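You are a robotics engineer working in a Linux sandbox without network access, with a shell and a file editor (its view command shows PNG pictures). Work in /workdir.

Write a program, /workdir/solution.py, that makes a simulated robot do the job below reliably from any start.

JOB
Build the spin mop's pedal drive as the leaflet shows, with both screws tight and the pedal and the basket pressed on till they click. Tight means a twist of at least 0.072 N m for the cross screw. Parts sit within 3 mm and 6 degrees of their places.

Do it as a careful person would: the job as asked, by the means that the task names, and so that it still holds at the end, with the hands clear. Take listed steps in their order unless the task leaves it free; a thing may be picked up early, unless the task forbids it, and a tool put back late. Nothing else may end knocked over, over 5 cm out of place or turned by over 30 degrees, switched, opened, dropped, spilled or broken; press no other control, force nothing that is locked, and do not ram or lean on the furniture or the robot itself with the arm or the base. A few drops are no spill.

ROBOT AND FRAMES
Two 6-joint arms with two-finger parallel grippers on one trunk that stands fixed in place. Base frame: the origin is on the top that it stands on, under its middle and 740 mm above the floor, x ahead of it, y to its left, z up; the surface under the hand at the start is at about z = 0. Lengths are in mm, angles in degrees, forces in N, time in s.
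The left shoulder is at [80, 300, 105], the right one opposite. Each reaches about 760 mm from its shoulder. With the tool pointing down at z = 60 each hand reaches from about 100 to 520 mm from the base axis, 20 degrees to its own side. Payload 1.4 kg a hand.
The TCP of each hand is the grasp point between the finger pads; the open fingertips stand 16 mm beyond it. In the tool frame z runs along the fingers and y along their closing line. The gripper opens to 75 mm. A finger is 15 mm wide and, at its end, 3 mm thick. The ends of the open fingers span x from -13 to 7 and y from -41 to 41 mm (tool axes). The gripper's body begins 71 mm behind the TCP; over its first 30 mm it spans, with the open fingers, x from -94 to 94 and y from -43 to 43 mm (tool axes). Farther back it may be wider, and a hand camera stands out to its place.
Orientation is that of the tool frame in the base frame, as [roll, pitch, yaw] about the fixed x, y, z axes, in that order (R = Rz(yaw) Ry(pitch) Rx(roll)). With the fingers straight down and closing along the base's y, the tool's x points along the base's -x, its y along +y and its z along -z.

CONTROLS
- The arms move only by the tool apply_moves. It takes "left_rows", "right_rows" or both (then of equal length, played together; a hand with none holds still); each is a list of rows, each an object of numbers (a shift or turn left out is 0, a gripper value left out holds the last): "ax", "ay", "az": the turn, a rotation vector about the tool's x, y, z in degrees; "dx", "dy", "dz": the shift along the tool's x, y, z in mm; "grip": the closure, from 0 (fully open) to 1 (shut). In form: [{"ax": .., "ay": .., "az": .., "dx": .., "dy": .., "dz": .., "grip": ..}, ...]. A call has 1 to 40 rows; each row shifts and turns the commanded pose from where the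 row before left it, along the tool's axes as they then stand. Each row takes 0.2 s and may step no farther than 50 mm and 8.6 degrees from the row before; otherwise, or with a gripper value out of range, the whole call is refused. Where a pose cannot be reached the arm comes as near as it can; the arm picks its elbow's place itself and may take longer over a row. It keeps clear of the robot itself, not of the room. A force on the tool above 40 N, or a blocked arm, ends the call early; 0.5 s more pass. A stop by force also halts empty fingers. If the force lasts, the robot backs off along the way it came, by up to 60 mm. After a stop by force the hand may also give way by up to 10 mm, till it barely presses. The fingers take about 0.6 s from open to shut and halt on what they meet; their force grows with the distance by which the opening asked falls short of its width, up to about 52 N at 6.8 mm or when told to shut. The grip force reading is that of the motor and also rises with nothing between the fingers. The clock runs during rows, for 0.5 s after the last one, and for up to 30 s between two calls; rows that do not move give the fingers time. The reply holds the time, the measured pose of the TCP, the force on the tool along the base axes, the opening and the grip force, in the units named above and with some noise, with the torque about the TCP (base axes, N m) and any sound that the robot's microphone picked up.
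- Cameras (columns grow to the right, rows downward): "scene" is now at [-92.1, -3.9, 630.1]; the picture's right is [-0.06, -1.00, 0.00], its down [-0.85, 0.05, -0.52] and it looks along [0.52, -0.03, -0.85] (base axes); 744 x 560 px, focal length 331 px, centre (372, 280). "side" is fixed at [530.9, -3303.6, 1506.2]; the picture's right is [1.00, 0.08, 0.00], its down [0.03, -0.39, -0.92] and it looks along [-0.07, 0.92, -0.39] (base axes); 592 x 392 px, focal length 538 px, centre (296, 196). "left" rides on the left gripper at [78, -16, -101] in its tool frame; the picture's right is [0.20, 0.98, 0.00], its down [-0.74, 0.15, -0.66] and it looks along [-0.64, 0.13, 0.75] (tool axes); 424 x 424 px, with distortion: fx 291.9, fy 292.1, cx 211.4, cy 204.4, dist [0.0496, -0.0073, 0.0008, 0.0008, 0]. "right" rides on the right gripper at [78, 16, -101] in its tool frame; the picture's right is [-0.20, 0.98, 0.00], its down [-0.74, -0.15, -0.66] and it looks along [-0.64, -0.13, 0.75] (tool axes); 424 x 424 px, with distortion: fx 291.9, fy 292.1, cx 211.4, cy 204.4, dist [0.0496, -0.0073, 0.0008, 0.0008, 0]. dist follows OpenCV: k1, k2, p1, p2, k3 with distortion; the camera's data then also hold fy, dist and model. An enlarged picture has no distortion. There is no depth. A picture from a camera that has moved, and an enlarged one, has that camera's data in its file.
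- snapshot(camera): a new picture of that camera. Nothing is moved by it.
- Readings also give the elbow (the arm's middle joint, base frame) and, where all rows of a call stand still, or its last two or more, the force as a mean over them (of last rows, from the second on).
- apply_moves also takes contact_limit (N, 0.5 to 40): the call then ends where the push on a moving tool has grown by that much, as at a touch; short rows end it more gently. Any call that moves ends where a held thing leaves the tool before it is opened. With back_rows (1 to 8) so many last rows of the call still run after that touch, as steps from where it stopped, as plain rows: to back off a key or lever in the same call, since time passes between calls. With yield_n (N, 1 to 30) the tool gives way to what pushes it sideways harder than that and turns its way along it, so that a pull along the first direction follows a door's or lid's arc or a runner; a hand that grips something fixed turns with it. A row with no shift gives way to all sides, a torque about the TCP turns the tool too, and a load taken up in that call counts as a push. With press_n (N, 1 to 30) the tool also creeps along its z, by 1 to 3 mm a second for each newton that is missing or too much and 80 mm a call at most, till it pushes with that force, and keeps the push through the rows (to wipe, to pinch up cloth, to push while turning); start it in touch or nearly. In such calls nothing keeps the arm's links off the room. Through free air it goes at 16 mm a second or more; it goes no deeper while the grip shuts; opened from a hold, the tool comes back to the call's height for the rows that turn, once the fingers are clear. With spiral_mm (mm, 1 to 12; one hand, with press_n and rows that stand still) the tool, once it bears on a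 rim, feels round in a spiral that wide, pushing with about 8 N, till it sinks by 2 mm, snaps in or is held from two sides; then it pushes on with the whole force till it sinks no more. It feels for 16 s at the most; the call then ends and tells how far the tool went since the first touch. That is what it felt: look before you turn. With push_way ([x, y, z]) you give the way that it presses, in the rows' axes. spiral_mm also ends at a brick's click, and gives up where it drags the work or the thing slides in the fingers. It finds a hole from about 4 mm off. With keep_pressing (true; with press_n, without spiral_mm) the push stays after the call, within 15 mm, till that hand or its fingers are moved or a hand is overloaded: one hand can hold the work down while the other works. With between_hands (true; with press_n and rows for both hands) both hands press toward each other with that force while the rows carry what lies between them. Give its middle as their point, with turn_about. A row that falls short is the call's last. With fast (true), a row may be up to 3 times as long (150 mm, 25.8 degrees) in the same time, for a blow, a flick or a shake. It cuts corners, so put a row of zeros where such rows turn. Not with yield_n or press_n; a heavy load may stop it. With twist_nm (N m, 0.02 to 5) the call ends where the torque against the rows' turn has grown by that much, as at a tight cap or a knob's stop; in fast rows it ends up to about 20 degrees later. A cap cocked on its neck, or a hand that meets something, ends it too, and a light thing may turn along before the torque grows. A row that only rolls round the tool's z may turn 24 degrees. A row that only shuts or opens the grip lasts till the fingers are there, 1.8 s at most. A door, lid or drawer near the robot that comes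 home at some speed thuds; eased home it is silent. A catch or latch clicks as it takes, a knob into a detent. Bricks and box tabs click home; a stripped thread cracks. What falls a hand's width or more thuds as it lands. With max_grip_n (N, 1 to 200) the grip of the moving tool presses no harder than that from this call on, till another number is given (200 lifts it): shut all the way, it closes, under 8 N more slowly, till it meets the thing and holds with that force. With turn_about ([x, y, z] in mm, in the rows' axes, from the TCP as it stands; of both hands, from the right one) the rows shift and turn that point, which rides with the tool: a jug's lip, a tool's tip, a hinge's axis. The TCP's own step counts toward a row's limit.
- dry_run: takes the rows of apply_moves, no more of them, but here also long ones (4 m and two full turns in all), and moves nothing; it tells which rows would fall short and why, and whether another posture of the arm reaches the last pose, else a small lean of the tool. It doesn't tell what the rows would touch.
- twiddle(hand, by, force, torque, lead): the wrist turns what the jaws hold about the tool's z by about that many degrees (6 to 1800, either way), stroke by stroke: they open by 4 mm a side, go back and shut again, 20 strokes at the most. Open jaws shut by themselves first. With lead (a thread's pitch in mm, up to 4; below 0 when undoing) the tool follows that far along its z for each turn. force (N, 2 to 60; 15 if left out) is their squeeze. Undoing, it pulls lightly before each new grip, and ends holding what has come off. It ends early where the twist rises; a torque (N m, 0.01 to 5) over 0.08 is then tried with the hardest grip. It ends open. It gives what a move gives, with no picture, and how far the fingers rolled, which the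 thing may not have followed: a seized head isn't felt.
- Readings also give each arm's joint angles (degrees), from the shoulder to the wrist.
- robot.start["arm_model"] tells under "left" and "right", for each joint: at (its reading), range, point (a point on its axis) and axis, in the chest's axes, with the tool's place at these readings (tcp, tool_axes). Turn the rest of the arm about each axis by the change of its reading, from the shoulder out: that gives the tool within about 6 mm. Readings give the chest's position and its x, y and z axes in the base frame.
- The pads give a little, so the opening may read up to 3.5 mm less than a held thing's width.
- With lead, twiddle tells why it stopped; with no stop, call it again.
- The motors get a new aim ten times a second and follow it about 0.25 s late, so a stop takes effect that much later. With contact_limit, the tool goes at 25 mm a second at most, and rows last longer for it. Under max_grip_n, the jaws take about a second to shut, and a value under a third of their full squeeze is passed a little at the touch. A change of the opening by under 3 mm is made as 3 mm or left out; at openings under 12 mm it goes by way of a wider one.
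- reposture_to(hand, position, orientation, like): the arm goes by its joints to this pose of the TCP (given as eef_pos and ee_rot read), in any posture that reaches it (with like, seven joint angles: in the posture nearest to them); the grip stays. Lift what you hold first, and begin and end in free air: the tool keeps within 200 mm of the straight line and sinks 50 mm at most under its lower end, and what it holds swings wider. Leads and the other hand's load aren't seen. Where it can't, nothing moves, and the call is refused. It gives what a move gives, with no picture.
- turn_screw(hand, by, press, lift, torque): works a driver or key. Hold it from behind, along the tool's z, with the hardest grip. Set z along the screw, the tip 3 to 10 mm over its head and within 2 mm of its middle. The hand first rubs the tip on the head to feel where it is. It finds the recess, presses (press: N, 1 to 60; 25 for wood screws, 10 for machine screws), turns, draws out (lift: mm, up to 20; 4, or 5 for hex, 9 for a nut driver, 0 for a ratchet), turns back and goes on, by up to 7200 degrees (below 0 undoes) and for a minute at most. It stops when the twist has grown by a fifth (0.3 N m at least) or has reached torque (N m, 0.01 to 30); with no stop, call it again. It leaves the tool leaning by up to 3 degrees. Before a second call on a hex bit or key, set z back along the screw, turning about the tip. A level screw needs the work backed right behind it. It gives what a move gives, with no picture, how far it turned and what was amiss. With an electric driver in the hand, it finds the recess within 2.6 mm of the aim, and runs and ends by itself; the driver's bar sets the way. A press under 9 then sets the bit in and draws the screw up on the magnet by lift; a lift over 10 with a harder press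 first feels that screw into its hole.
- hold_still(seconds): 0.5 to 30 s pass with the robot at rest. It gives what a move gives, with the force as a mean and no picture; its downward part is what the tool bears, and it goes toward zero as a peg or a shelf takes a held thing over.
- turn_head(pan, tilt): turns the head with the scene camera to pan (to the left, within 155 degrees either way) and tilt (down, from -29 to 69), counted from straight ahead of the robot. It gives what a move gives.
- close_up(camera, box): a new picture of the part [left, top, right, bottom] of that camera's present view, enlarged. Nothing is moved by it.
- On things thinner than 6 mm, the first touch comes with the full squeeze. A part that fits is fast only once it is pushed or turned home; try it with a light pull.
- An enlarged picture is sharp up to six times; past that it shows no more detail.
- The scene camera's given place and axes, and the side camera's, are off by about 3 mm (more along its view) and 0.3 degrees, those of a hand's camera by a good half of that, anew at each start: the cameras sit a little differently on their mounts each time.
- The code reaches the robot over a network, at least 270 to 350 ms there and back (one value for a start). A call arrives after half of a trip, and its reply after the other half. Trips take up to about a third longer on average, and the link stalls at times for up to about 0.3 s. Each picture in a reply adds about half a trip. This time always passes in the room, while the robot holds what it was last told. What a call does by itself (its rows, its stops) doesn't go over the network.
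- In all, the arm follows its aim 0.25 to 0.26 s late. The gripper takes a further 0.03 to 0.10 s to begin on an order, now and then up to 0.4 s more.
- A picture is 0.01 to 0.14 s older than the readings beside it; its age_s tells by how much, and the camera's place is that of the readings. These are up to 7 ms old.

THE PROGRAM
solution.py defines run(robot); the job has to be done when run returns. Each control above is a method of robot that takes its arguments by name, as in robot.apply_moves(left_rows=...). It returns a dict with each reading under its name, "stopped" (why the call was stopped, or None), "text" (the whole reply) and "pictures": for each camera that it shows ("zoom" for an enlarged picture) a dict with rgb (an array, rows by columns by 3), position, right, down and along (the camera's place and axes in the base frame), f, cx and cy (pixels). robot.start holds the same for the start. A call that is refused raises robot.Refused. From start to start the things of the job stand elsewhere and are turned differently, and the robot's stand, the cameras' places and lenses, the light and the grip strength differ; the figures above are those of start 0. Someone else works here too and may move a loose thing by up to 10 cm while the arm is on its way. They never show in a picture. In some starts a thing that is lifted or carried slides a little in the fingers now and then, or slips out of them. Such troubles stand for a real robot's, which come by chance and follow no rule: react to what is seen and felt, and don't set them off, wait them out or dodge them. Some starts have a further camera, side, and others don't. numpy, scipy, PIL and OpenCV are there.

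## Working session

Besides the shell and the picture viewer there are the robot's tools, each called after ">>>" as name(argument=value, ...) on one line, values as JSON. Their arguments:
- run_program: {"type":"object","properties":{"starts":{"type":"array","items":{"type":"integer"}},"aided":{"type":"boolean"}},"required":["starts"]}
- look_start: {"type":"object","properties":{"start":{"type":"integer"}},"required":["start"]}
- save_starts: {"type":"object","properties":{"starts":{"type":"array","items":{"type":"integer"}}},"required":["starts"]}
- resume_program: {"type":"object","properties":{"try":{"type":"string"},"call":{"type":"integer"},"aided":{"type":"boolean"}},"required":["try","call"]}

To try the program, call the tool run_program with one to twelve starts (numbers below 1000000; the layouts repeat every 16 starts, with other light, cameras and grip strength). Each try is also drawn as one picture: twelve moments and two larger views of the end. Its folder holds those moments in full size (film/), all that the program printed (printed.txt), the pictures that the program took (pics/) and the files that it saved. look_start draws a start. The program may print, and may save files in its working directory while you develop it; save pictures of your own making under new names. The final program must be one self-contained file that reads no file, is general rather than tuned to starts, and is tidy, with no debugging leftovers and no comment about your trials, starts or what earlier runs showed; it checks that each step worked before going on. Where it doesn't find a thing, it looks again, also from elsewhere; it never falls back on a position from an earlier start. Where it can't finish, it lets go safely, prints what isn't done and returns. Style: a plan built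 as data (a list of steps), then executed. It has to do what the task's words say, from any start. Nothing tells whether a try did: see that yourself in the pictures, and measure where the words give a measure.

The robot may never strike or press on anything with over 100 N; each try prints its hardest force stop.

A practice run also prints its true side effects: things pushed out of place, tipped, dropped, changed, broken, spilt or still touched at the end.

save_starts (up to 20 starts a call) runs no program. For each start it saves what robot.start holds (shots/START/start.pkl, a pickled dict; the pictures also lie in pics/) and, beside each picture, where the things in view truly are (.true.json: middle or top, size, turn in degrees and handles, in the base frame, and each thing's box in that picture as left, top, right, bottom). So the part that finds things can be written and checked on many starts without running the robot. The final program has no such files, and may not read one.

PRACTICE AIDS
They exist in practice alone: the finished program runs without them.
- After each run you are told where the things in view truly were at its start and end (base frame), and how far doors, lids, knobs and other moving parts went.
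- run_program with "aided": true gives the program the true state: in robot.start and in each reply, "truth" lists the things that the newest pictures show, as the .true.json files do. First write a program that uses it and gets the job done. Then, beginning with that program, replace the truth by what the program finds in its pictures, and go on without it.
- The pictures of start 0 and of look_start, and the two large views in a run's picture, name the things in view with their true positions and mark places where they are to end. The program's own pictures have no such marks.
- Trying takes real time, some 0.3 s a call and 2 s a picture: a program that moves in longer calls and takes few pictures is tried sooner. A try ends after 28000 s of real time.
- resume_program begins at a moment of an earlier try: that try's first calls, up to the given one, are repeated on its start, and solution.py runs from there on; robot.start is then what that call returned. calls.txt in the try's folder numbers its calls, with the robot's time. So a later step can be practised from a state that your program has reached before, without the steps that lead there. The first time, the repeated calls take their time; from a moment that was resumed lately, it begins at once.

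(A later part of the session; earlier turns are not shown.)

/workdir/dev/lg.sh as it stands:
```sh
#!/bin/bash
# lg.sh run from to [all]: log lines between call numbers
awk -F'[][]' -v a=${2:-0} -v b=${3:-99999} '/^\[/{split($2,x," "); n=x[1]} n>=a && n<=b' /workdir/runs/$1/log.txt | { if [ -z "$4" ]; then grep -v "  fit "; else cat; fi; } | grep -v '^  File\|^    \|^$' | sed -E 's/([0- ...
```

>>> run_program(starts=[0,1,2,3,4,5,6,7,8,9,10,11], aided=true)

```text
start 0: the program ran to its end; ended at 663 s after 457 calls; force stops 0; side effects: none; picture: runs/050_start0/film.png
truly, at the start (base frame, mm): gear housing middle [406.0, -62.0, 18.0], turned -104.0 degrees; toothed bar middle [83.0, 128.0, 10.0], turned 140.0 degrees; return spring middle [401.0, 127.0, 12.0], turned 106.0 degrees; yellow gear middle [336.0, -227.0, 15.0], turned -73.0 degrees; red spindle middle [394.0, -335.0, 32.0], turned -108.0 degrees; white gear middle [275.0, 192.0, 15.0], turned 54.0 degrees; gear cover middle [410.0, 322.0, 19.0], turned 103.0 degrees; cross screw middle [181.0, -196.0, 3.0], turned -71.0 degrees; spin basket middle [543.0, -256.0, 31.0], turned 88.0 degrees; pedal middle [361.0, -454.0, 8.0], turned -17.0 degrees; screw block middle [249.0, -336.0, 6.0], turned -90.0 degrees; spring rest middle [401.0, 126.0, 5.0], turned -74.0 degrees; leaflet middle [615.0, 150.0, 133.0], turned -90.0 degrees; cross screwdriver middle [200.0, -60.0, 15.0], turned -121.0 degrees
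truly, at the end (base frame, mm): gear housing middle [362.0, -61.0, 18.0], turned 59.0 degrees; toothed bar middle [350.0, -111.0, 15.0], turned 59.0 degrees; return spring middle [285.0, -77.0, 11.0], turned -121.0 degrees; yellow gear middle [336.0, -227.0, 15.0], turned -73.0 degrees; red spindle middle [394.0, -335.0, 32.0], turned -108.0 degrees; white gear middle [275.0, 192.0, 15.0], turned 54.0 degrees; gear cover middle [410.0, 322.0, 19.0], turned 103.0 degrees; cross screw middle [181.0, -196.0, 3.0], turned -71.0 degrees; spin basket middle [543.0, -256.0, 31.0], turned 88.0 degrees; pedal middle [361.0, -454.0, 8.0], turned -17.0 degrees; screw block middle [249.0, -336.0, 6.0], turned -90.0 degrees; spring rest middle [401.0, 126.0, 5.0], turned -75.0 degrees; cross screwdriver middle [200.0, -60.0, 15.0], turned -121.0 degrees; leaflet middle [615.0, 150.0, 133.0], turned -90.0 degrees
Trying to lay the spring behind the bar: the spring is not seen in its place.
Trying to lay the spring behind the bar: the spring is not seen in its place.
END

start 1: the program ran to its end; ended at 421 s after 296 calls; force stops 0; side effects: none; picture: runs/050_start1/film.png
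truly, at the start (base frame, mm): gear housing middle [405.0, 246.0, 18.0], turned 23.0 degrees; toothed bar middle [209.0, 392.0, 10.0], turned -122.0 degrees; return spring middle [383.0, 435.0, 12.0], turned 64.0 degrees; yellow gear middle [326.0, 60.0, 15.0], turned -85.0 degrees; red spindle middle [78.0, 0.0, 32.0], turned -174.0 degrees; white gear middle [282.0, 551.0, 15.0], turned 70.0 degrees; gear cover middle [442.0, 598.0, 19.0], turned -73.0 degrees; cross screw middle [210.0, -94.0, 3.0], turned -131.0 degrees; spin basket middle [460.0, -117.0, 31.0], turned 135.0 degrees; pedal middle [534.0, 52.0, 8.0], turned -124.0 degrees; spring rest middle [383.0, 434.0, 5.0], turned -116.0 degrees; screw block middle [251.0, -33.0, 6.0], turned -92.0 degrees; cross screwdriver middle [193.0, 216.0, 15.0], turned -97.0 degrees; finned base middle [271.0, -709.0, 103.0], turned -92.0 degrees
truly, at the end (base frame, mm): gear housing middle [341.0, 241.0, 18.0], turned -118.0 degrees; toothed bar middle [351.0, 292.0, 15.0], turned -118.0 degrees; return spring middle [416.0, 261.0, 11.0], turned 62.0 degrees; yellow gear middle [326.0, 60.0, 15.0], turned -85.0 degrees; red spindle middle [78.0, 0.0, 32.0], turned -174.0 degrees; white gear middle [282.0, 551.0, 15.0], turned 70.0 degrees; gear cover middle [442.0, 598.0, 19.0], turned -73.0 degrees; cross screw middle [210.0, -94.0, 3.0], turned -131.0 degrees; spin basket middle [460.0, -117.0, 31.0], turned 135.0 degrees; pedal middle [534.0, 52.0, 8.0], turned -124.0 degrees; cross screwdriver middle [193.0, 216.0, 15.0], turned -97.0 degrees; spring rest middle [384.0, 437.0, 5.0], turned -116.0 degrees; screw block middle [251.0, -33.0, 6.0], turned -92.0 degrees; leaflet middle [631.0, 411.0, 133.0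], turned -92.0 degrees; cross screwdriver middle [88.0, -644.0, 15.0], turned -92.0 degrees; finned base middle [271.0, -709.0, 103.0], turned -92.0 degrees
Trying to lay the spring behind the bar: the spring is not seen in its place.
END

start 2: the program ran to its end; ended at 757 s after 510 calls; force stops 0; side effects: none; picture: runs/050_start2/film.png
truly, at the start (base frame, mm): gear housing middle [366.0, -124.0, 18.0], turned -88.0 degrees; toothed bar middle [345.0, 61.0, 10.0], turned -102.0 degrees; return spring middle [448.0, 30.0, 12.0], turned 79.0 degrees; yellow gear middle [177.0, -309.0, 15.0], turned -57.0 degrees; red spindle middle [533.0, -158.0, 32.0], turned 176.0 degrees; white gear middle [123.0, 130.0, 15.0], turned 178.0 degrees; gear cover middle [376.0, 200.0, 19.0], turned 176.0 degrees; cross screw middle [492.0, -178.0, 3.0], turned -1.0 degrees; spin basket middle [407.0, -394.0, 31.0], turned 94.0 degrees; pedal middle [547.0, -275.0, 8.0], turned -150.0 degrees; screw block middle [253.0, -353.0, 6.0], turned -91.0 degrees; leaflet middle [608.0, 121.0, 133.0], turned -89.0 degrees; spring rest middle [448.0, 29.0, 5.0], turned -101.0 degrees; cross screwdriver middle [226.0, -82.0, 15.0], turned -97.0 degrees
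truly, at the end (base frame, mm): gear housing middle [342.0, -123.0, 18.0], turned -127.0 degrees; toothed bar middle [359.0, -73.0, 15.0], turned -127.0 degrees; return spring middle [419.0, -114.0, 11.0], turned -127.0 degrees; yellow gear middle [177.0, -309.0, 15.0], turned -57.0 degrees; red spindle middle [533.0, -158.0, 32.0], turned 176.0 degrees; white gear middle [123.0, 130.0, 15.0], turned 178.0 degrees; gear cover middle [376.0, 200.0, 19.0], turned 176.0 degrees; cross screw middle [492.0, -178.0, 3.0], turned -1.0 degrees; spin basket middle [407.0, -394.0, 31.0], turned 94.0 degrees; pedal middle [547.0, -275.0, 8.0], turned -150.0 degrees; screw block middle [253.0, -353.0, 6.0], turned -91.0 degrees; cross screwdriver middle [226.0, -82.0, 15.0], turned -97.0 degrees; spring rest middle [449.0, 30.0, 5.0], turned -101.0 degrees; leaflet middle [608.0, 121.0, 133.0], turned -89.0 degrees
Trying to lay the spring behind the bar: the spring is not seen in its place.
Trying to lay the spring behind the bar: the spring is not seen in its place.
Trying to lay the spring behind the bar: the spring is not seen in its place.
END

start 3: the program ran to its end; ended at 757 s after 535 calls; force stops 0; side effects: none; picture: runs/050_start3/film.png
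truly, at the start (base frame, mm): gear housing middle [374.0, -93.0, 18.0], turned -94.0 degrees; toothed bar middle [350.0, 52.0, 10.0], turned 95.0 degrees; return spring middle [454.0, 73.0, 12.0], turned 91.0 degrees; yellow gear middle [500.0, -215.0, 15.0], turned 138.0 degrees; red spindle middle [507.0, -321.0, 32.0], turned -177.0 degrees; white gear middle [200.0, 168.0, 15.0], turned 46.0 degrees; gear cover middle [424.0, 239.0, 19.0], turned 61.0 degrees; cross screw middle [73.0, -166.0, 3.0], turned -58.0 degrees; cross screw middle [441.0, -287.0, 3.0], turned 13.0 degrees; spin basket middle [441.0, -433.0, 31.0], turned 105.0 degrees; pedal middle [157.0, -206.0, 8.0], turned -99.0 degrees; screw block middle [242.0, -360.0, 6.0], turned -94.0 degrees; cross screwdriver middle [235.0, -185.0, 15.0], turned -91.0 degrees; spring rest middle [454.0, 72.0, 5.0], turned -89.0 degrees; leaflet middle [641.0, 99.0, 133.0], turned -94.0 degrees
truly, at the end (base frame, mm): gear housing middle [236.0, 48.0, 18.0], turned 175.0 degrees; toothed bar middle [287.0, 60.0, 15.0], turned 175.0 degrees; return spring middle [283.0, -14.0, 15.0], turned 178.0 degrees; yellow gear middle [500.0, -215.0, 15.0], turned 138.0 degrees; red spindle middle [507.0, -321.0, 32.0], turned -177.0 degrees; white gear middle [200.0, 168.0, 15.0], turned 46.0 degrees; gear cover middle [424.0, 239.0, 19.0], turned 61.0 degrees; cross screw middle [73.0, -166.0, 3.0], turned -58.0 degrees; cross screw middle [441.0, -287.0, 3.0], turned 13.0 degrees; spin basket middle [441.0, -433.0, 31.0], turned 105.0 degrees; pedal middle [157.0, -206.0, 8.0], turned -99.0 degrees; screw block middle [242.0, -360.0, 6.0], turned -94.0 degrees; cross screwdriver middle [235.0, -185.0, 15.0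], turned -91.0 degrees; spring rest middle [454.0, 73.0, 5.0], turned -88.0 degrees; leaflet middle [641.0, 99.0, 133.0], turned -94.0 degrees
Trying to lay the spring behind the bar: the spring has slipped from the fingers.
Trying to lay the spring behind the bar: the spring is not seen in its place.
Trying to lay the spring behind the bar: the spring is not seen in its place.
Trying to lay the spring behind the bar: the spring is not seen in its place.
Trying to lay the spring behind the bar: the spring is not seen in its place.
GAVE UP at 2 5 attempts have failed
END

start 4: the program ran to its end; ended at 432 s after 277 calls; force stops 0; side effects: none; picture: runs/050_start4/film.png
truly, at the start (base frame, mm): gear housing middle [462.0, -36.0, 18.0], turned 173.0 degrees; toothed bar middle [372.0, 206.0, 10.0], turned -66.0 degrees; yellow gear middle [181.0, -13.0, 15.0], turned 18.0 degrees; red spindle middle [290.0, -49.0, 32.0], turned 45.0 degrees; white gear middle [533.0, 252.0, 15.0], turned -88.0 degrees; gear cover middle [719.0, -23.0, 19.0], turned -133.0 degrees; spin basket middle [164.0, -140.0, 31.0], turned 0.0 degrees; pedal middle [333.0, -190.0, 8.0], turned -133.0 degrees; cross screwdriver middle [487.0, 118.0, 15.0], turned -165.0 degrees; screw block middle [167.0, 62.0, 6.0], turned -178.0 degrees; spring rest middle [594.0, -113.0, 5.0], turned -178.0 degrees; leaflet middle [668.0, -250.0, 133.0], turned -178.0 degrees
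truly, at the end (base frame, mm): gear housing middle [285.0, 201.0, 18.0], turned 58.0 degrees; toothed bar middle [272.0, 151.0, 15.0], turned 57.0 degrees; return spring middle [207.0, 186.0, 11.0], turned 58.0 degrees; yellow gear middle [181.0, -13.0, 15.0], turned 18.0 degrees; red spindle middle [290.0, -49.0, 32.0], turned 45.0 degrees; white gear middle [533.0, 252.0, 15.0], turned -88.0 degrees; gear cover middle [719.0, -23.0, 19.0], turned -133.0 degrees; spin basket middle [164.0, -140.0, 31.0], turned 0.0 degrees; pedal middle [333.0, -190.0, 8.0], turned -133.0 degrees; screw block middle [167.0, 62.0, 6.0], turned -178.0 degrees; cross screwdriver middle [487.0, 118.0, 15.0], turned -165.0 degrees; spring rest middle [593.0, -113.0, 5.0], turned -178.0 degrees; leaflet middle [668.0, -250.0, 133.0], turned -178.0 degrees
END

start 5: the program ran to its end; ended at 425 s after 297 calls; force stops 0; side effects: none; picture: runs/050_start5/film.png
truly, at the start (base frame, mm): gear housing middle [368.0, -69.0, 18.0], turned -92.0 degrees; toothed bar middle [165.0, 105.0, 10.0], turned -20.0 degrees; return spring middle [398.0, 95.0, 12.0], turned 73.0 degrees; yellow gear middle [152.0, -128.0, 15.0], turned -73.0 degrees; red spindle middle [443.0, -341.0, 32.0], turned -27.0 degrees; white gear middle [290.0, 126.0, 15.0], turned 27.0 degrees; gear cover middle [244.0, 297.0, 19.0], turned 30.0 degrees; cross screw middle [556.0, -143.0, 3.0], turned 24.0 degrees; spin basket middle [274.0, -474.0, 31.0], turned -160.0 degrees; pedal middle [642.0, -212.0, 8.0], turned 172.0 degrees; screw block middle [273.0, -338.0, 6.0], turned -89.0 degrees; spring rest middle [398.0, 93.0, 5.0], turned -107.0 degrees; leaflet middle [610.0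, 168.0, 133.0], turned -89.0 degrees; cross screwdriver middle [227.0, -86.0, 15.0], turned -92.0 degrees
truly, at the end (base frame, mm): gear housing middle [401.0, -39.0, 18.0], turned -1.0 degrees; toothed bar middle [351.0, -54.0, 15.0], turned -1.0 degrees; return spring middle [350.0, 19.0, 11.0], turned -1.0 degrees; yellow gear middle [152.0, -128.0, 15.0], turned -73.0 degrees; red spindle middle [443.0, -341.0, 32.0], turned -27.0 degrees; white gear middle [290.0, 126.0, 15.0], turned 27.0 degrees; gear cover middle [341.0, 300.0, 19.0], turned 31.0 degrees; cross screw middle [556.0, -143.0, 3.0], turned 24.0 degrees; spin basket middle [274.0, -474.0, 31.0], turned -160.0 degrees; pedal middle [642.0, -212.0, 8.0], turned 172.0 degrees; screw block middle [273.0, -338.0, 6.0], turned -89.0 degrees; cross screwdriver middle [227.0, -86.0, 15.0], turned -92.0 degrees; spring rest middle [398.0, 93.0, 5.0], turned -107.0 degrees; leaflet middle [610.0, 168.0, 133.0], turned -89.0 degrees
Trying to lay the spring behind the bar: the spring has slipped from the fingers.
END

start 6: the program ran to its end; ended at 267 s after 190 calls; force stops 0; side effects: none; picture: runs/050_start6/film.png
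truly, at the start (base frame, mm): gear housing middle [352.0, -212.0, 18.0], turned -111.0 degrees; toothed bar middle [316.0, -6.0, 10.0], turned 42.0 degrees; return spring middle [421.0, -4.0, 12.0], turned 79.0 degrees; yellow gear middle [70.0, -436.0, 15.0], turned 136.0 degrees; red spindle middle [584.0, -381.0, 32.0], turned -43.0 degrees; white gear middle [160.0, 74.0, 15.0], turned 80.0 degrees; gear cover middle [370.0, 179.0, 19.0], turned 86.0 degrees; cross screw middle [106.0, -517.0, 3.0], turned 130.0 degrees; spin basket middle [341.0, -558.0, 31.0], turned -66.0 degrees; pedal middle [599.0, -289.0, 8.0], turned 104.0 degrees; screw block middle [220.0, -473.0, 6.0], turned -90.0 degrees; cross screwdriver middle [176.0, -185.0, 15.0], turned -74.0 degrees; spring rest middle [421.0, -5.0, 5.0], turned -101.0 degrees; leaflet middle [589.0, 11.0, 133.0], turned -90.0 degrees
truly, at the end (base frame, mm): gear housing middle [352.0, -212.0, 18.0], turned -111.0 degrees; toothed bar middle [354.0, -159.0, 15.0], turned -111.0 degrees; return spring middle [424.0, -184.0, 11.0], turned 69.0 degrees; yellow gear middle [70.0, -436.0, 15.0], turned 136.0 degrees; red spindle middle [584.0, -381.0, 32.0], turned -43.0 degrees; white gear middle [160.0, 74.0, 15.0], turned 80.0 degrees; gear cover middle [370.0, 179.0, 19.0], turned 86.0 degrees; cross screw middle [106.0, -517.0, 3.0], turned 130.0 degrees; spin basket middle [341.0, -558.0, 31.0], turned -66.0 degrees; pedal middle [599.0, -289.0, 8.0], turned 104.0 degrees; cross screwdriver middle [176.0, -185.0, 15.0], turned -74.0 degrees; screw block middle [220.0, -473.0, 6.0], turned -90.0 degrees; spring rest middle [421.0, -3.0, 5.0], turned -101.0 degrees; leaflet middle [589.0, 11.0,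 133.0], turned -90.0 degrees
Trying to lay the spring behind the bar: the spring has slipped from the fingers.
END

start 7: the program ran to its end; ended at 570 s after 405 calls; force stops 0; side effects: none; picture: runs/050_start7/film.png
truly, at the start (base frame, mm): gear housing middle [406.0, -89.0, 18.0], turned 114.0 degrees; toothed bar middle [137.0, 98.0, 10.0], turned -109.0 degrees; yellow gear middle [142.0, 6.0, 15.0], turned 127.0 degrees; red spindle middle [202.0, -227.0, 32.0], turned -136.0 degrees; white gear middle [335.0, 225.0, 15.0], turned 175.0 degrees; gear cover middle [280.0, 353.0, 19.0], turned 19.0 degrees; cross screw middle [361.0, -447.0, 3.0], turned -90.0 degrees; spin basket middle [369.0, -341.0, 31.0], turned -95.0 degrees; pedal middle [589.0, -246.0, 8.0], turned 121.0 degrees; screw block middle [258.0, -324.0, 6.0], turned -90.0 degrees; spring rest middle [459.0, 85.0, 5.0], turned -59.0 degrees; leaflet middle [625.0, 162.0, 133.0], turned -90.0 degrees; cross screwdriver middle [238.0, -59.0, 15.0], turned -90.0 degrees
truly, at the end (base frame, mm): gear housing middle [434.0, -111.0, 18.0], turned 123.0 degrees; toothed bar middle [475.0, -144.0, 17.0], turned 122.0 degrees; return spring middle [412.0, -186.0, 11.0], turned 123.0 degrees; yellow gear middle [142.0, 6.0, 15.0], turned 127.0 degrees; red spindle middle [202.0, -227.0, 32.0], turned -136.0 degrees; white gear middle [335.0, 225.0, 15.0], turned 175.0 degrees; gear cover middle [280.0, 353.0, 19.0], turned 19.0 degrees; cross screw middle [361.0, -447.0, 3.0], turned -90.0 degrees; spin basket middle [369.0, -341.0, 31.0], turned -95.0 degrees; pedal middle [589.0, -246.0, 8.0], turned 121.0 degrees; screw block middle [258.0, -324.0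, 6.0], turned -90.0 degrees; cross screwdriver middle [238.0, -59.0, 15.0], turned -90.0 degrees; spring rest middle [459.0, 85.0, 5.0], turned -59.0 degrees; leaflet middle [625.0, 162.0, 133.0], turned -90.0 degrees
Trying to lay the toothed bar in its channel: the bar is not seen in its place.
Trying to lay the toothed bar in its channel: the bar is not seen in its place.
Trying to lay the spring behind the bar: the spring has slipped from the fingers.
END

start 8: the program ran to its end; ended at 264 s after 192 calls; force stops 0; side effects: none; picture: runs/050_start8/film.png
truly, at the start (base frame, mm): gear housing middle [343.0, 15.0, 18.0], turned -87.0 degrees; toothed bar middle [265.0, 197.0, 10.0], turned -92.0 degrees; return spring middle [405.0, 155.0, 12.0], turned 124.0 degrees; yellow gear middle [534.0, -81.0, 15.0], turned 135.0 degrees; red spindle middle [384.0, -218.0, 32.0], turned 20.0 degrees; white gear middle [95.0, 139.0, 15.0], turned -52.0 degrees; gear cover middle [347.0, 357.0, 19.0], turned 161.0 degrees; spin basket middle [381.0, -374.0, 31.0], turned 92.0 degrees; pedal middle [344.0, -132.0, 8.0], turned 170.0 degrees; spring rest middle [406.0, 154.0, 5.0], turned -56.0 degrees; screw block middle [250.0, -269.0, 6.0], turned -89.0 degrees; leaflet middle [590.0, 202.0, 133.0], turned -86.0 degrees; cross screwdriver middle [217.0, -33.0, 15.0], turned -81.0 degrees
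truly, at the end (base frame, mm): gear housing middle [342.0, 15.0, 18.0], turned -87.0 degrees; toothed bar middle [324.0, 64.0, 15.0], turned -87.0 degrees; return spring middle [395.0, 71.0, 11.0], turned 93.0 degrees; yellow gear middle [534.0, -81.0, 15.0], turned 135.0 degrees; red spindle middle [384.0, -218.0, 32.0], turned 20.0 degrees; white gear middle [95.0, 139.0, 15.0], turned -52.0 degrees; gear cover middle [347.0, 357.0, 19.0], turned 161.0 degrees; spin basket middle [381.0, -374.0, 31.0], turned 92.0 degrees; pedal middle [344.0, -132.0, 8.0], turned 170.0 degrees; screw block middle [250.0, -269.0, 6.0], turned -89.0 degrees; spring rest middle [404.0, 157.0, 5.0], turned -56.0 degrees; cross screwdriver middle [217.0, -33.0, 15.0], turned -81.0 degrees; leaflet middle [590.0, 202.0, 133.0], turned -86.0 degrees
Trying to lay the toothed bar in its channel: the bar has slipped from the fingers.
END

start 9: the program ran to its end; ended at 427 s after 323 calls; force stops 0; side effects: none; picture: runs/050_start9/film.png
truly, at the start (base frame, mm): gear housing middle [382.0, -54.0, 18.0], turned 180.0 degrees; toothed bar middle [210.0, 332.0, 10.0], turned 41.0 degrees; return spring middle [436.0, 106.0, 12.0], turned 105.0 degrees; yellow gear middle [435.0, -287.0, 15.0], turned 35.0 degrees; red spindle middle [483.0, -423.0, 32.0], turned -163.0 degrees; white gear middle [166.0, 174.0, 15.0], turned 169.0 degrees; gear cover middle [331.0, 136.0, 19.0], turned 106.0 degrees; cross screw middle [385.0, -395.0, 3.0], turned 0.0 degrees; spin basket middle [595.0, -317.0, 31.0], turned -26.0 degrees; pedal middle [569.0, -187.0, 8.0], turned -51.0 degrees; screw block middle [292.0, -321.0, 6.0], turned -83.0 degrees; leaflet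 middle [569.0, 229.0, 133.0], turned -86.0 degrees; spring rest middle [436.0, 104.0, 5.0], turned -75.0 degrees; cross screwdriver middle [224.0, -23.0, 15.0], turned -92.0 degrees
truly, at the end (base frame, mm): gear housing middle [356.0, -58.0, 18.0], turned 0.0 degrees; toothed bar middle [307.0, -74.0, 15.0], turned 0.0 degrees; return spring middle [303.0, 0.0, 11.0], turned 0.0 degrees; yellow gear middle [435.0, -287.0, 15.0], turned 35.0 degrees; red spindle middle [483.0, -423.0, 32.0], turned -163.0 degrees; white gear middle [166.0, 174.0, 15.0], turned 169.0 degrees; gear cover middle [331.0, 136.0, 19.0], turned 106.0 degrees; cross screw middle [385.0, -395.0, 3.0], turned 0.0 degrees; spin basket middle [595.0, -317.0, 31.0], turned -26.0 degrees; pedal middle [569.0, -187.0, 8.0], turned -51.0 degrees; screw block middle [292.0, -321.0, 6.0], turned -83.0 degrees; spring rest middle [436.0, 105.0, 5.0], turned -75.0 degrees; leaflet middle [569.0, 229.0, 133.0], turned -86.0 degrees; cross screwdriver middle [224.0, -23.0, 15.0], turned -92.0 degrees
Trying to lay the toothed bar in its channel: the bar has slipped from the fingers.
Trying to lay the toothed bar in its channel: the bar is not where it was seen.
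Trying to lay the toothed bar in its channel: the bar is not where it was seen.
END

start 10: the program ran to its end; ended at 992 s after 776 calls; force stops 0; side effects: none; picture: runs/050_start10/film.png
truly, at the start (base frame, mm): gear housing middle [384.0, -29.0, 18.0], turned -83.0 degrees; toothed bar middle [359.0, 160.0, 10.0], turned -84.0 degrees; yellow gear middle [381.0, -234.0, 15.0], turned -135.0 degrees; red spindle middle [590.0, -182.0, 32.0], turned 126.0 degrees; white gear middle [191.0, 132.0, 15.0], turned -117.0 degrees; gear cover middle [403.0, 326.0, 19.0], turned -92.0 degrees; spin basket middle [433.0, -422.0, 31.0], turned -51.0 degrees; pedal middle [101.0, -138.0, 8.0], turned 67.0 degrees; screw block middle [268.0, -318.0, 6.0], turned -89.0 degrees; spring rest middle [476.0, 108.0, 5.0], turned -58.0 degrees; leaflet middle [622.0, 176.0, 133.0], turned -91.0 degrees; cross screwdriver middle [246.0, -75.0, 15.0], turned -100.0 degrees
truly, at the end (base frame, mm): gear housing middle [411.0, -26.0, 18.0], turned 1.0 degrees; toothed bar middle [359.0, 160.0, 10.0], turned -84.0 degrees; yellow gear middle [381.0, -234.0, 15.0], turned -135.0 degrees; red spindle middle [590.0, -182.0, 32.0], turned 126.0 degrees; white gear middle [191.0, 132.0, 15.0], turned -117.0 degrees; gear cover middle [411.0, 3.0, 32.0], turned 1.0 degrees; cross screw middle [216.0, -390.0, 3.0], turned -92.0 degrees; spin basket middle [433.0, -422.0, 31.0], turned -51.0 degrees; pedal middle [101.0, -138.0, 8.0], turned 67.0 degrees; screw block middle [268.0, -318.0, 6.0], turned -89.0 degrees; cross screwdriver middle [246.0, -75.0, 15.0], turned -100.0 degrees; spring rest middle [476.0, 108.0, 5.0], turned -58.0 degrees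; leaflet middle [622.0, 176.0, 133.0], turned -91.0 degrees
Trying to put the cover on: the housing has moved.
Trying to put the cover on: the cover is not seen in its place.
Trying to put the cover on: the cover is not seen in its place.
Trying to put the cover on: the left arm was stopped: stopped in row 6 (left hand): the held thing left the tool; the commanded pose is now the measured one.
Trying to stand screw 1 in its hole: the screw 1 has slipped from the fingers.
Trying to stand screw 1 in its hole: the screw 1 is not where it was seen.
Trying to stand screw 1 in its hole: the screw 1 is not where it was seen.
Trying to stand screw 1 in its hole: the screw 1 is not where it was seen.
Trying to stand screw 1 in its hole: the screw 1 is not where it was seen.
GAVE UP at 7 5 attempts have failed
END

start 11: the program ran to its end; ended at 434 s after 275 calls; force stops 0; side effects: none; picture: runs/050_start11/film.png
truly, at the start (base frame, mm): gear housing middle [374.0, -174.0, 18.0], turned 92.0 degrees; toothed bar middle [431.0, 74.0, 10.0], turned -135.0 degrees; return spring middle [332.0, 31.0, 12.0], turned 74.0 degrees; yellow gear middle [137.0, -436.0, 15.0], turned 102.0 degrees; red spindle middle [343.0, -308.0, 32.0], turned -48.0 degrees; white gear middle [125.0, 34.0, 15.0], turned 15.0 degrees; gear cover middle [381.0, 247.0, 19.0], turned 118.0 degrees; spin basket middle [442.0, -438.0, 31.0], turned 150.0 degrees; pedal middle [232.0, -281.0, 8.0], turned -96.0 degrees; screw block middle [269.0, -432.0, 6.0], turned -89.0 degrees; cross screwdriver middle [194.0, -128.0, 15.0], turned -81.0 degrees; spring rest middle [332.0, 29.0, 5.0], turned -106.0 degrees; leaflet middle [623.0, 62.0, 133.0], turned -89.0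 degrees
truly, at the end (base frame, mm): gear housing middle [243.0, 121.0, 18.0], turned -120.0 degrees; toothed bar middle [254.0, 173.0, 15.0], turned -120.0 degrees; return spring middle [317.0, 138.0, 11.0], turned 60.0 degrees; yellow gear middle [137.0, -436.0, 15.0], turned 102.0 degrees; red spindle middle [343.0, -308.0, 32.0], turned -48.0 degrees; white gear middle [125.0, 34.0, 15.0], turned 15.0 degrees; gear cover middle [381.0, 247.0, 19.0], turned 118.0 degrees; cross screw middle [522.0, -220.0, 3.0], turned 118.0 degrees; spin basket middle [442.0, -438.0, 31.0], turned 150.0 degrees; pedal middle [232.0, -281.0, 8.0], turned -96.0 degrees; screw block middle [269.0, -432.0, 6.0], turned -89.0 degrees; cross screwdriver middle [194.0, -128.0, 15.0], turned -81.0 degrees; spring rest middle [332.0, 29.0, 5.0], turned -106.0 degrees; leaflet middle [623.0, 62.0, 133.0], turned -89.0 degrees
Trying to lay the spring behind the bar: the spring has slipped from the fingers.
END
```

```bash
cd /workdir; for s in 3 2 0; do echo "== $s"; bash dev/lg.sh 050_start$s 100 999 | grep -v "settled\|direct\|tilt" | sed -n '/STATE 2/,$p' | cut -c1-130; done
```

```text
== 3
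[185 253s] === STATE 2 spring wall 7.3
[200 274s] pick miss [ 0.13 0.26 -1.14]
[201 276s] closed 10.5
[205 282s] FORCED DROP
[205 282s] TROUBLE the spring has slipped from the fingers 
[255 348s] pick miss [ 0.86 -0.94 1.13]
[256 350s] closed 10.5
[267 365s] lined up 8 [-0.9 -1.1 12.8 -0.5 0.5 0.4]
[276 378s] sunk -0.5 [ 0. -0.1 0.3 1.2 -1.3 0.5] [-1.9 -2.9 6.6]
[283 384s] seated? [ -0. -0.9 3.2 -19.1 -0.6 0.2]
[288 392s] seated? [ 0. -0.6 3.6 -20. -0.3 0. ]
[293 403s] seated? [ 0. -0.6 3.8 -20.4 -0.1 -0.2]
[293 403s] TROUBLE the spring is not seen in its place 
[301 415s] seated? [ 0. -0.5 3.9 -20.5 -0. -0.2]
[306 421s] seated? [ 0.1 -0.4 3.6 -20.5 -0. 0.1]
[311 427s] seated? [ -0. -0.1 3.9 -20.6 -0.1 0.3]
[311 427s] sites 439 stay inf best [72.49 72.54 72.61] [232.59 21.53] 174.24 [5.0, 1.2, 1.3, 1.2, 2.8, 9.2, 8.5, 9.3, 9.0, 9.2, 8.
[326 454s] pick miss [ 0.66 -0.12 -0.42]
[327 455s] closed 11.2
[351 492s] pick miss [ 0.03 -0.11 -0.59]
[352 494s] closed 10.1
[365 512s] lined up 8 [-0.4 0.4 10.1 0.4 0.4 0.2]
[372 522s] sunk -0.5 [ 0.3 -0.8 0.3 -0.6 -0.7 0.2] [-2. 3. 5.2]
[379 528s] seated? [-0.1 1.4 3.8 17.3 -0.5 -1.4]
[384 537s] seated? [-0. 2.4 3.9 17.6 -0.4 -1.7]
[389 543s] seated? [ 0. 2.6 3.6 17.6 -0.3 -1.8]
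[389 543s] TROUBLE the spring is not seen in its place 
[394 550s] seated? [ 0. 2.5 3.6 17.5 -0.3 -1.7]
[399 559s] seated? [-0.1 2.5 3.8 17.4 -0.3 -1.7]
[404 570s] seated? [-0.3 2.6 3.4 17.5 -0.3 -1.8]
[420 595s] pick miss [1.17 0.73 2.41]
[421 596s] closed 10.5
[432 611s] lined up 8 [-1.2 -1.6 14.3 -0.7 0.6 0.1]
[442 625s] sunk -0.5 [-1.1 -1.7 1.8 0.7 -0.8 -0. ] [-1.9 -2.9 10.1]
[449 631s] seated? [ -0.6 -2.8 3.7 -19.5 -0.4 -0.6]
[454 639s] seated? [ -0.7 -2.2 3.9 -21. -0.1 -0.8]
[459 646s] seated? [ -0.5 -2. 4.2 -21.8 -0. -0.5]
[459 646s] TROUBLE the spring is not seen in its place 
[462 649s] seated? [ -0.6 -1.8 4.2 -22. 0. -0.5]
[467 656s] seated? [ -0.4 -1.9 4. -22. 0.1 -0.8]
[472 667s] seated? [ -0.2 -1.9 3.8 -21.7 0.2 -1. ]
[487 692s] pick miss [-0.05 0.39 -0.54]
[488 694s] closed 10.1
[502 714s] lined up 8 [-1.6 1.2 14.8 1. 1. 0.3]
[513 730s] sunk -0.5 [ 0.3 0.8 0.9 -0.5 -1.1 0.3] [-1.1 2.6 6.8]
[520 736s] seated? [-0.5 0.9 3.2 16.6 -0.6 -0.5]
[525 742s] seated? [-0.5 1.1 3.3 16.2 -0.3 -0.4]
[530 747s] seated? [-0.4 1. 3.2 16.4 -0.3 -1. ]
[530 747s] TROUBLE the spring is not seen in its place 
[533 754s] GAVE UP 5 attempts have failed
[533 754s] === STATE end wall 20.3
[535 757s] cpu 87.05 rss 264
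== 2
[240 343s] === STATE 2 spring wall 10.0
[260 373s] pick miss [-0.09 0.19 -1.16]
[261 375s] closed 10.1
[275 399s] lined up 8 [ 2.1 2. 16.9 -1.1 -0.2 0.2]
[280 406s] sunk 4 [ 0.2 4.1 8.4 -0.2 1.1 0.4] [-3.7 -1. 5.7]
[285 413s] FORCED LEAN
[297 432s] TROUBLE the spring is not seen in its place 
[312 454s] seated? [-0.8 3.6 5.7 21.8 0.7 1.1]
[325 475s] pick miss [ 0.57 -0.88 0.28]
[326 477s] closed 10.6
[335 490s] lined up 8 [ 1.1 -0.5 14.2 -0.1 -0.4 0.2]
[345 504s] sunk -0.5 [-0.1 0.7 1. 1.2 1.4 0.3] [-3.7 -1.3 6.6]
[353 512s] seated? [ -1. -0.4 2.7 -16.5 0.6 0.1]
[358 520s] seated? [ -0.9 0.1 3.1 -16.8 0.3 -0.1]
[363 526s] seated? [ -0.9 0.1 3.1 -16.5 0.1 0.5]
[363 526s] TROUBLE the spring is not seen in its place 
[368 533s] seated? [ -1. -1. 3.4 -16.5 0.1 0.2]
[373 538s] seated? [ -1. -0.1 3.5 -16.8 0.1 -0.3]
[378 548s] seated? [ -1. 0.1 3.2 -16.6 0. -0. ]
[378 548s] sites 700 stay inf best [82.3 82.34 82.65] [ 365.25 -138.2 ] -125.42 [4.2, 8.2, 1.7, 1.3, 8.7, 7.8, 6.6, 9.6, 9.2, 8.7,
[389 571s] pick miss [ 0.88 -0.41 -0.57]
[390 572s] closed 10.6
[419 615s] pick miss [-0.7 -0.22 -0.75]
[420 617s] closed 10.3
[431 634s] lined up 8 [-0.2 -1.1 13.2 -0.6 -0.6 -0.2]
[438 644s] sunk -0.5 [-0.2 -1.1 0.3 0.6 -1. -0.1] [-3.9 5.1 2.2]
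[446 651s] seated? [ -0.8 -1.4 3.4 -17.7 -0.3 -1.3]
[451 659s] seated? [ -0.7 -1.7 3.4 -17.7 -0. -1.6]
[456 670s] seated? [ -0.7 -1.9 3.5 -17.9 0. -1.1]
[456 670s] TROUBLE the spring is not seen in its place 
[461 677s] seated? [ -0.9 -1.9 3.4 -18.2 0.1 -1.4]
[466 682s] seated? [ -0.8 -2. 3.7 -18.1 0.2 -1.4]
[471 692s] seated? [ -0.7 -2. 3.5 -18. 0.2 -1.4]
[488 723s] pick miss [0.44 0.22 1.29]
[489 725s] closed 10.1
[498 741s] lined up 8 [-1. 1. 12.7 0.9 0.3 -0. ]
[501 746s] sunk -0.5 [ 1.2 -1.3 0.3 -0.1 -1.4 0.1] [-3.1 -0.7 0.8]
[508 752s] seated? [-0.7 -1.2 -1.2 0. 0. 0.1]
[508 752s] === STATE end wall 20.1
[510 757s] cpu 63.36 rss 247
== 0
[248 353s] === STATE 2 spring wall 10.0
[266 377s] pick miss [ 1.43 -0.18 0.38]
[267 378s] closed 10.2
[279 398s] lined up 8 [-0.8 2.4 12. -0.3 0.7 0.3]
[286 408s] sunk 4 [-0.6 2.2 6.8 0.6 0.2 0.4] [-0.9 0.5 6.9]
[290 413s] FORCED LEAN
[292 413s] seated? [-0.8 3.1 4.8 17.3 0. -0. ]
[297 419s] seated? [-0.9 3. 4.3 17.2 0. -0. ]
[302 429s] seated? [-0.6 2.6 3.4 17.3 -0. -0.1]
[302 429s] TROUBLE the spring is not seen in its place 
[307 435s] seated? [-0.6 2.5 3.3 17.5 0. 0. ]
[312 441s] seated? [-0.4 2.2 3.3 17.5 -0. -0.1]
[317 448s] seated? [-0.5 2.6 3.4 17.5 0.1 0.4]
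[334 476s] pick miss [ 0.21 -0.5 -0.12]
[335 478s] closed 10.5
[349 499s] lined up 8 [-1.3 -1.5 16.7 -0.6 0.4 -0. ]
[359 513s] sunk -0.5 [-1.1 -1.3 1. 1. -0.7 -0.1] [-0.8 2.8 6.1]
[371 526s] seated? [ -2. -2.5 3.1 -19.5 -0.4 -0.1]
[376 533s] seated? [ -1.3 -2.9 3.6 -21. -0.1 -0.3]
[376 533s] TROUBLE the spring is not seen in its place 
[381 540s] seated? [ -1.3 -3.1 3.8 -21.2 -0. -0.4]
[386 546s] seated? [ -1.4 -2.7 3.6 -21.4 -0.1 0.2]
[391 555s] seated? [ -0.7 -2.6 3.8 -21.7 -0. 0. ]
[391 555s] sites 700 stay inf best [66.03 66.42 66.61] [341.41 -41.21] 66.71 [5.5, 1.2, 1.5, 1.4, 2.9, 9.1, 6.3, 9.1, 9.3, 7.2, 7.
[409 589s] pick miss [-0.46 0.38 1.19]
[410 590s] closed 10.7
[433 623s] pick miss [-0.36 0.72 -0.25]
[434 625s] closed 10.4
[443 641s] lined up 8 [-1.3 0. 13.6 -0.2 1.3 -0.2]
[447 647s] sunk -0.5 [ 2.1 0.8 -0.5 -0.2 -1.7 -0.3] [0.6 0.6 4.5]
[455 655s] seated? [-0.9 -1. 0.4 0.1 -0. -1.2]
[455 655s] === STATE end wall 17.2
[457 662s] cpu 55.22 rss 275
```

```bash
cd /workdir; echo "== 7"; bash dev/lg.sh 050_start7 60 999 | grep -v "direct\|tilt" | sed -n '/STATE 1/,/STATE 2/p' | cut -c1-130;  echo "== 10"; bash dev/lg.sh 050_start10 60 999 | grep -v "settled\|direct\|tilt" | sed -n '/STATE 6/,$p' | cut -c1-130
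```

```text
== 7
[70 98s] === STATE 1 bar wall 3.1
[76 114s] settled after 0
[80 120s] pick miss [ 0.02 -0.52 0.05]
[81 121s] closed 16.0
[90 136s] settled after 1
[90 136s] lined up 7.5 [-0.1 -1.2 12.7 -0.9 0.6 0.2]
[94 142s] sunk 2.0 [-0.3 -1.7 7.6 -0.1 0.7 0.1] [2.7 1.2 7.9]
[100 150s] settled after 1
[100 150s] lined up 7.5 [-0.1 -1.3 14.3 -1.2 -0.3 0.2]
[107 160s] sunk 2.0 [-0.1 0.1 4.5 0.3 -0.3 -0. ] [-2.8 -0.1 5. ]
[116 170s] seated? [ 0. -6. 3.4 -2.8 -0.9 0. ]
[121 177s] seated? [ 0.3 -7.1 3.3 -2.5 -0.3 -0.3]
[126 183s] seated? [ 0.6 -6.3 3.2 -2.8 1. -0.3]
[126 183s] TROUBLE the bar is not seen in its place 
[131 189s] seated? [ 0.5 -6.3 3.5 -2.6 0.8 -0.5]
[136 198s] seated? [-1. -6.2 3.2 -2.4 0.7 -0.2]
[141 204s] seated? [-0. 1.3 3.6 -3.3 0.2 -0. ]
[151 219s] settled after 2
[156 226s] pick miss [ 0.09 -0.37 0.44]
[157 227s] closed 16.0
[166 238s] settled after 1
[166 238s] lined up 7.5 [-0.3 -1.1 12.6 -0.6 1. 0.3]
[174 250s] sunk 2.0 [-0.5 0.4 2.2 1.1 1. 0.2] [-4.5 -1.7 2.6]
[182 259s] seated? [ 0.1 0.1 3.7 -2.7 -1.2 0.4]
[187 265s] seated? [ 0.1 0.6 3.2 -3. 0.6 0.3]
[192 274s] seated? [-1.1 -0.3 10.6 -3.2 2.1 0.4]
[192 274s] TROUBLE the bar is not seen in its place 
[200 286s] seated? [-0.6 -5.3 4.6 -2.2 1. 0.3]
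[205 292s] seated? [-0.7 -8.1 3.2 -2.8 0.9 -0.1]
[210 301s] seated? [ 0.4 -8.2 3.2 -2.8 1. -0. ]
[210 301s] sites 700 stay 96.63 best [85.32 85.33 85.45] [ 414.31 -124.98] 121.08 [4.6, 3.9, 1.0, 2.4, 2.4, 9.2, 9.2, 6.9, 8.9, 9.
[217 318s] settled after 1
[223 326s] pick miss [ 0.23 -0.29 -0.21]
[224 327s] closed 11.0
[246 357s] settled after 3
[251 364s] pick miss [-1.59 -0.57 -0.07]
[252 365s] closed 16.0
[261 376s] settled after 1
[261 376s] lined up 7.5 [-0.7 -2.1 15.5 -1.1 0.5 0.2]
[266 383s] sunk 2.0 [ 0. -1.1 6.5 0.4 0. -0.2] [-3.7 -1.7 6.4]
[274 395s] settled after 3
[274 395s] lined up 7.5 [-0.1 -0.4 12.6 -0.4 0.3 -0. ]
[283 408s] sunk 2.0 [-0.2 0.1 3.7 1. 0.1 -0.1] [-4.4 -2.7 5.2]
[291 417s] seated? [ 1.2 -2.5 7.8 1.4 1.1 -0.9]
[296 423s] seated? [ 0.6 3.6 5. -1.1 0.8 -0.4]
[301 432s] seated? [-0.1 -4.9 1.7 -1.8 3.5 -0.5]
[301 432s] === STATE 2 spring wall 11.6
== 10
[131 168s] === STATE 6 cover wall 4.9
[146 191s] pick miss [0.44 0.2 1.21]
[147 193s] closed 15.5
[163 223s] lined up 33 [ 0.9 -0.6 37.2 0.1 -0.8 0.1]
[167 229s] sunk 27.0 [ 0.3 -0.6 27. 0.8 -0. -0. ] [-1.5 1.2 -1.5]
[173 239s] sunk -3 [ 3.4 -3.3 4. -0.4 -0.3 0.1] [-3.2 1.7 2.6]
[177 244s] sunk -3 [ 4.8 -5.5 3.6 -0.5 -0.9 1.5] [-1.3 1. 1. ]
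[181 250s] sunk -3 [ 5.2 -5.6 3.7 -1. -1.1 -1.5] [-2.3 0.6 3.3]
[185 256s] sunk -3 [ 6.4 -9.7 3.3 -0.7 -1.5 2.2] [-5. 5.7 1.5]
[189 262s] sunk -3 [ 5.4 -8.4 3.1 -1.2 -1.9 -2.7] [-2.5 1.1 3.2]
[193 268s] sunk -3 [ 7.2 -14.8 3.7 -1.4 -2.5 3.2] [-3.1 3. 0.9]
[197 274s] sunk -3 [ 7.6 -11.7 4.3 -2.3 -2.7 -3.6] [ 3.4 -4.7 7.3]
[197 274s] TROUBLE the housing has moved 
[216 308s] lined up 33 [ 0.5 -0.5 40.6 -0.3 -1.1 -0. ]
[219 312s] sunk 27.0 [ 0.1 -0.5 27.3 0.6 0. -0. ] [-2.4 2.1 -0.5]
[223 319s] sunk -3 [ 1.2 -1.1 3.6 -0. 0.3 0. ] [-4. 3.5 0.8]
[227 325s] sunk -3 [ 1.6 -1. 3.9 0.1 0.2 1.1] [-1.9 2.3 1.5]
[231 331s] sunk -3 [ 1.7 0. 3. -0.3 0.1 -1.9] [-3.8 2.7 1.5]
[235 336s] sunk -3 [ 3.5 -4.3 4. -0.7 -0.2 1.9] [ 0.1 -0.5 2.6]
[239 342s] sunk -3 [ 3.6 -1.6 4. -1.4 -0.3 -3.2] [-0.8 -0.5 3.1]
[243 348s] sunk -3 [ 4.7 -6.7 4.5 -1.5 -0.5 3. ] [ 1.2 -0.7 3.9]
[247 354s] sunk -3 [ 6. -1.1 4.2 -2.1 -0.6 -3.8] [-0.5 -0.1 3.5]
[255 365s] under 0.44 16.84 16.99 2.14
[259 370s] under 0.50 18.42 17.03 2.25
[263 373s] under 0.47 11.52 17.72 2.25
[263 373s] TROUBLE the cover is not seen in its place 
[268 381s] under 0.50 11.28 16.39 2.29
[272 386s] under 0.72 16.00 17.72 2.13
[276 390s] under 0.50 12.49 17.61 2.25
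[276 390s] sites 301 stay inf best [66.22 66.51 67.04] [396.81 -7.96] -3.09 [2.3, 9.2, 5.9, 9.2, 9.3, 9.4, 10.7, 2.6, 2.3]
[294 424s] pick miss [ 0.54 -0.78 -0.38]
[295 426s] closed 15.2
[303 437s] lined up 33 [ 0.8 0.5 37.6 0. -0.3 0.1]
[307 443s] sunk 27.0 [-1.2 -0.1 26.8 -0.7 0.6 0.3] [-1.8 -1.4 -0.1]
[311 450s] sunk -3 [-0.1 0.1 5.1 -0. 0.3 0.1] [ 0.1 -0.7 2.6]
[315 455s] sunk -3 [-0.5 0.3 4.4 0.4 0. 1.8] [-1.6 -1.2 2.9]
[318 460s] sunk -3 [ 0.7 2. 5.9 0.4 -0.6 -1. ] [ 0.3 -1.4 1.7]
[321 464s] sunk -3 [ 0.8 -0. 5.7 1.1 -0.8 3.1] [0.3 1.1 2.5]
[324 468s] sunk -3 [ 0.9 3.5 6.3 0.9 -1.2 -1.6] [-3.4 -3.7 0.8]
[327 473s] sunk -3 [ 2. -0.5 6.9 1.7 -1.3 4.5] [1.3 0.8 2.6]
[330 478s] sunk -3 [ 1.2 4.4 7.2 1.4 -1.7 -2.3] [-3.6 -4.8 -0.6]
[338 488s] under 0.68 12.19 16.09 2.32
[342 494s] under 0.58 7.85 18.00 2.29
[346 502s] under 0.50 18.63 16.80 2.35
[346 502s] TROUBLE the cover is not seen in its place 
[351 509s] under 0.74 12.44 16.63 2.26
[355 514s] under 0.53 11.68 16.58 2.29
[359 518s] under 0.54 18.55 16.38 2.36
[372 539s] pick miss [ 0.19 -0.04 -1.02]
[373 540s] closed 15.2
[374 543s] reply apply_moves {'stopped': 'stopped in row 6 (left hand): the held thing left the tool; the commanded pose is now th
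[374 543s] TROUBLE the left arm was stopped: stopped in row 6 (left hand): the held thing left the tool; the commanded pose is now
[381 552s] under 0.57 12.51 17.04 2.25
[385 558s] under 0.54 15.15 17.45 2.32
[389 560s] under 0.51 15.19 17.06 2.37
[403 583s] pick miss [-2.86 1.95 1.13]
[404 584s] closed 15.2
[420 612s] lined up 33 [ 0.6 1.3 40.4 0.6 -0.8 -0.1]
[424 618s] sunk 27.0 [-2. -0.9 27.2 -0.7 0.6 -0. ] [-0.6 -0.7 0.8]
[432 630s] sunk -3 [ 0. -0.7 0.2 -0.4 0.5 -0.1] [-3.1 -2.7 2.9]
[440 640s] under 0.99 12.88 12.99 0.08
[440 640s] === STATE 7 screw 1 wall 17.0
[455 662s] pick miss [2.13 0.14 3.28]
[456 664s] closed 7.8
[488 709s] pick miss [ 0.32 1.27 -0.56]
[489 711s] closed 7.8
[499 724s] FORCED DROP
[499 724s] TROUBLE the screw 1 has slipped from the fingers 
[527 748s] TROUBLE the screw 1 is not where it was seen 
[554 776s] TROUBLE the screw 1 is not where it was seen 
[630 849s] TROUBLE the screw 1 is not where it was seen 
[703 922s] TROUBLE the screw 1 is not where it was seen 
[772 971s] GAVE UP 5 attempts have failed
[772 971s] === STATE end wall 27.1
[776 992s] cpu 86.35 rss 271
```

```bash
cd /workdir; bash dev/lg.sh 050_start7 70 127 all | grep "fit.*bar" | cut -c1-130; bash dev/lg.sh 050_start7 141 193 all | grep "fit.*bar" | cut -c1-130; cd dev; python v.py 050_start7 74 83 86 116 121 301; sed -n '/^def bar_shape/,/^$/p;/^def housing_shape/,/^$/p' ../src/d_parts.py; grep -n "BAR_AT_STOP\|PEG" ../src/d_parts.py | head -3
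```

```text
[74 111s] fit right bar 0.95/0.86 sh0.86 d [3.3 2.4 4.8] r [2.2 0.3 0. ]
[76 114s] fit right bar 0.84/0.82 sh0.88 d [-0.6 -0.2 -0.2] r [0.9 0.2 0.1]
[83 123s] fit right bar (held) 0.91/0.81 sh0.78 d [ 0.1 -0.4 0. ] r [ 0.4 -0.5 -0.4]
[86 130s] fit right bar (held) 0.97/0.85 sh0.78 d [-0.3 -0.1 0.5] r [ 0. -0.1 -0.1]
[97 144s] fit right bar (held) 0.95/0.85 sh0.78 d [-0.1 -0.1 0.2] r [-0.4 -0. 0. ]
[116 170s] fit right bar 0.86/0.81 sh0.77 d [5.2 2.2 3.3] r [ 2. -2.2 0. ]
[121 177s] fit right bar 0.87/0.79 sh1.00 d [6.1 3. 3.3] r [ 1.3 -2.2 -0.3]
[126 183s] fit right bar 0.80/0.79 sh0.86 d [5. 3.1 3.2] r [ 0.2 -2.9 -0.3]
[141 204s] fit right bar 0.76/0.81 sh0.79 d [-1.7 -0.7 3.8] r [ 1.3 -3.4 0. ]
[146 210s] fit right bar 0.85/0.77 sh0.87 d [-1.1 -0.2 0.9] r [-2. 1.2 0.2]
[149 213s] fit right bar 0.85/0.80 sh0.88 d [ 0.7 0.1 -1.4] r [ 2.4 -1. -0. ]
[159 230s] fit right bar (held) 0.73/0.65 sh0.76 d [-0.6 -0.4 0. ] r [ 0.1 0.3 -0.5]
[162 232s] fit right bar (held) 0.76/0.65 sh0.75 d [ 0.1 0. -0.1] r [0.2 0.4 0.1]
[182 259s] fit right bar 0.79/0.77 sh0.80 d [-0.4 -0.3 3.5] r [ 2.5 -2.1 0.4]
[187 265s] fit right bar 0.70/0.65 sh1.00 d [-1.1 -0.2 3.2] r [ 0.6 -3. 0.3]
[192 274s] fit right bar 0.72/0.73 sh1.00 d [ 0. -0.8 11.2] r [-0.7 -3.4 0.4]
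def housing_shape():
    solids = [box(-86, 86, -47, 47, 0, FLOOR), box(-61.85, -37.9, -105.2, -47, 0, FLOOR)]
    solids += [box(*outline, FLOOR, WALL_TOP) for outline in (
        (-86, 86, 44.6, 47), (83.55, 86, -47, 44.6), (-86, -83.55, -47, 44.6), (-83.55, -59.35, -47, -44.6),
        (-40.35, 83.55, -47, -44.6))]
    solids += [box(*outline, FLOOR, 9) for outline in (
        (-61.85, -59.35, -105.2, 44.6), (-40.35, -37.9, -105.2, -20.4), (-59.35, -40.35, -105.2, -102.7),
        (-45.65, -43.05, 20.4, 44.6))]
    solids += [cone(x, y, 6, 6, FLOOR, 35.1) for x, y in POSTS]
    for x, top in zip(PINS.values(), (31.5, 31.5, 26.5)):
        solids += [cone(x, AXLE_Y, 2.72, 2.72, FLOOR, top - 1.5), cone(x, AXLE_Y, 2.72, 1.5, top - 1.5, top)]
    return Shape(solids, "teal", 1.5, [edge for x, y in POSTS for edge in hole(x, y, 35.1, 2.5)])

def bar_shape():
    outline, peg = tooth(2.41, 8.1, (1.9, 1.95, 0.55)), shift(*PEG)
    solids = [box(-8.5, 2.41, -57, 57, 0, 9.55), box(2.41, 8.23, -57, -0.57, 0, 9.55),
              box(-3.95, 3.95, -3.95, 3.95, 9.55, 16.5, frame=peg), Solid(square(3.95), square(3.2), 16.5, 18.3, frame=peg)]
    return Shape(solids + [Solid(outline, outline, 0, 8.9, frame=shift(y=10.25 + 7.85 * k)) for k in range(6)], "black", 1.2)

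4:FLOOR, WALL_TOP, CHANNEL_X, BAR_AT_STOP, AXLE_Y = 4.0, 12.0, -49.85, -45.7, 2.05
7:COVER_SEAT, COVER_TOP, PEG, SQUARE_PHASE = 12.9, 25.1, (-0.25, -42.0), radians(15)
36:    outline, peg = tooth(2.41, 8.1, (1.9, 1.95, 0.55)), shift(*PEG)
```

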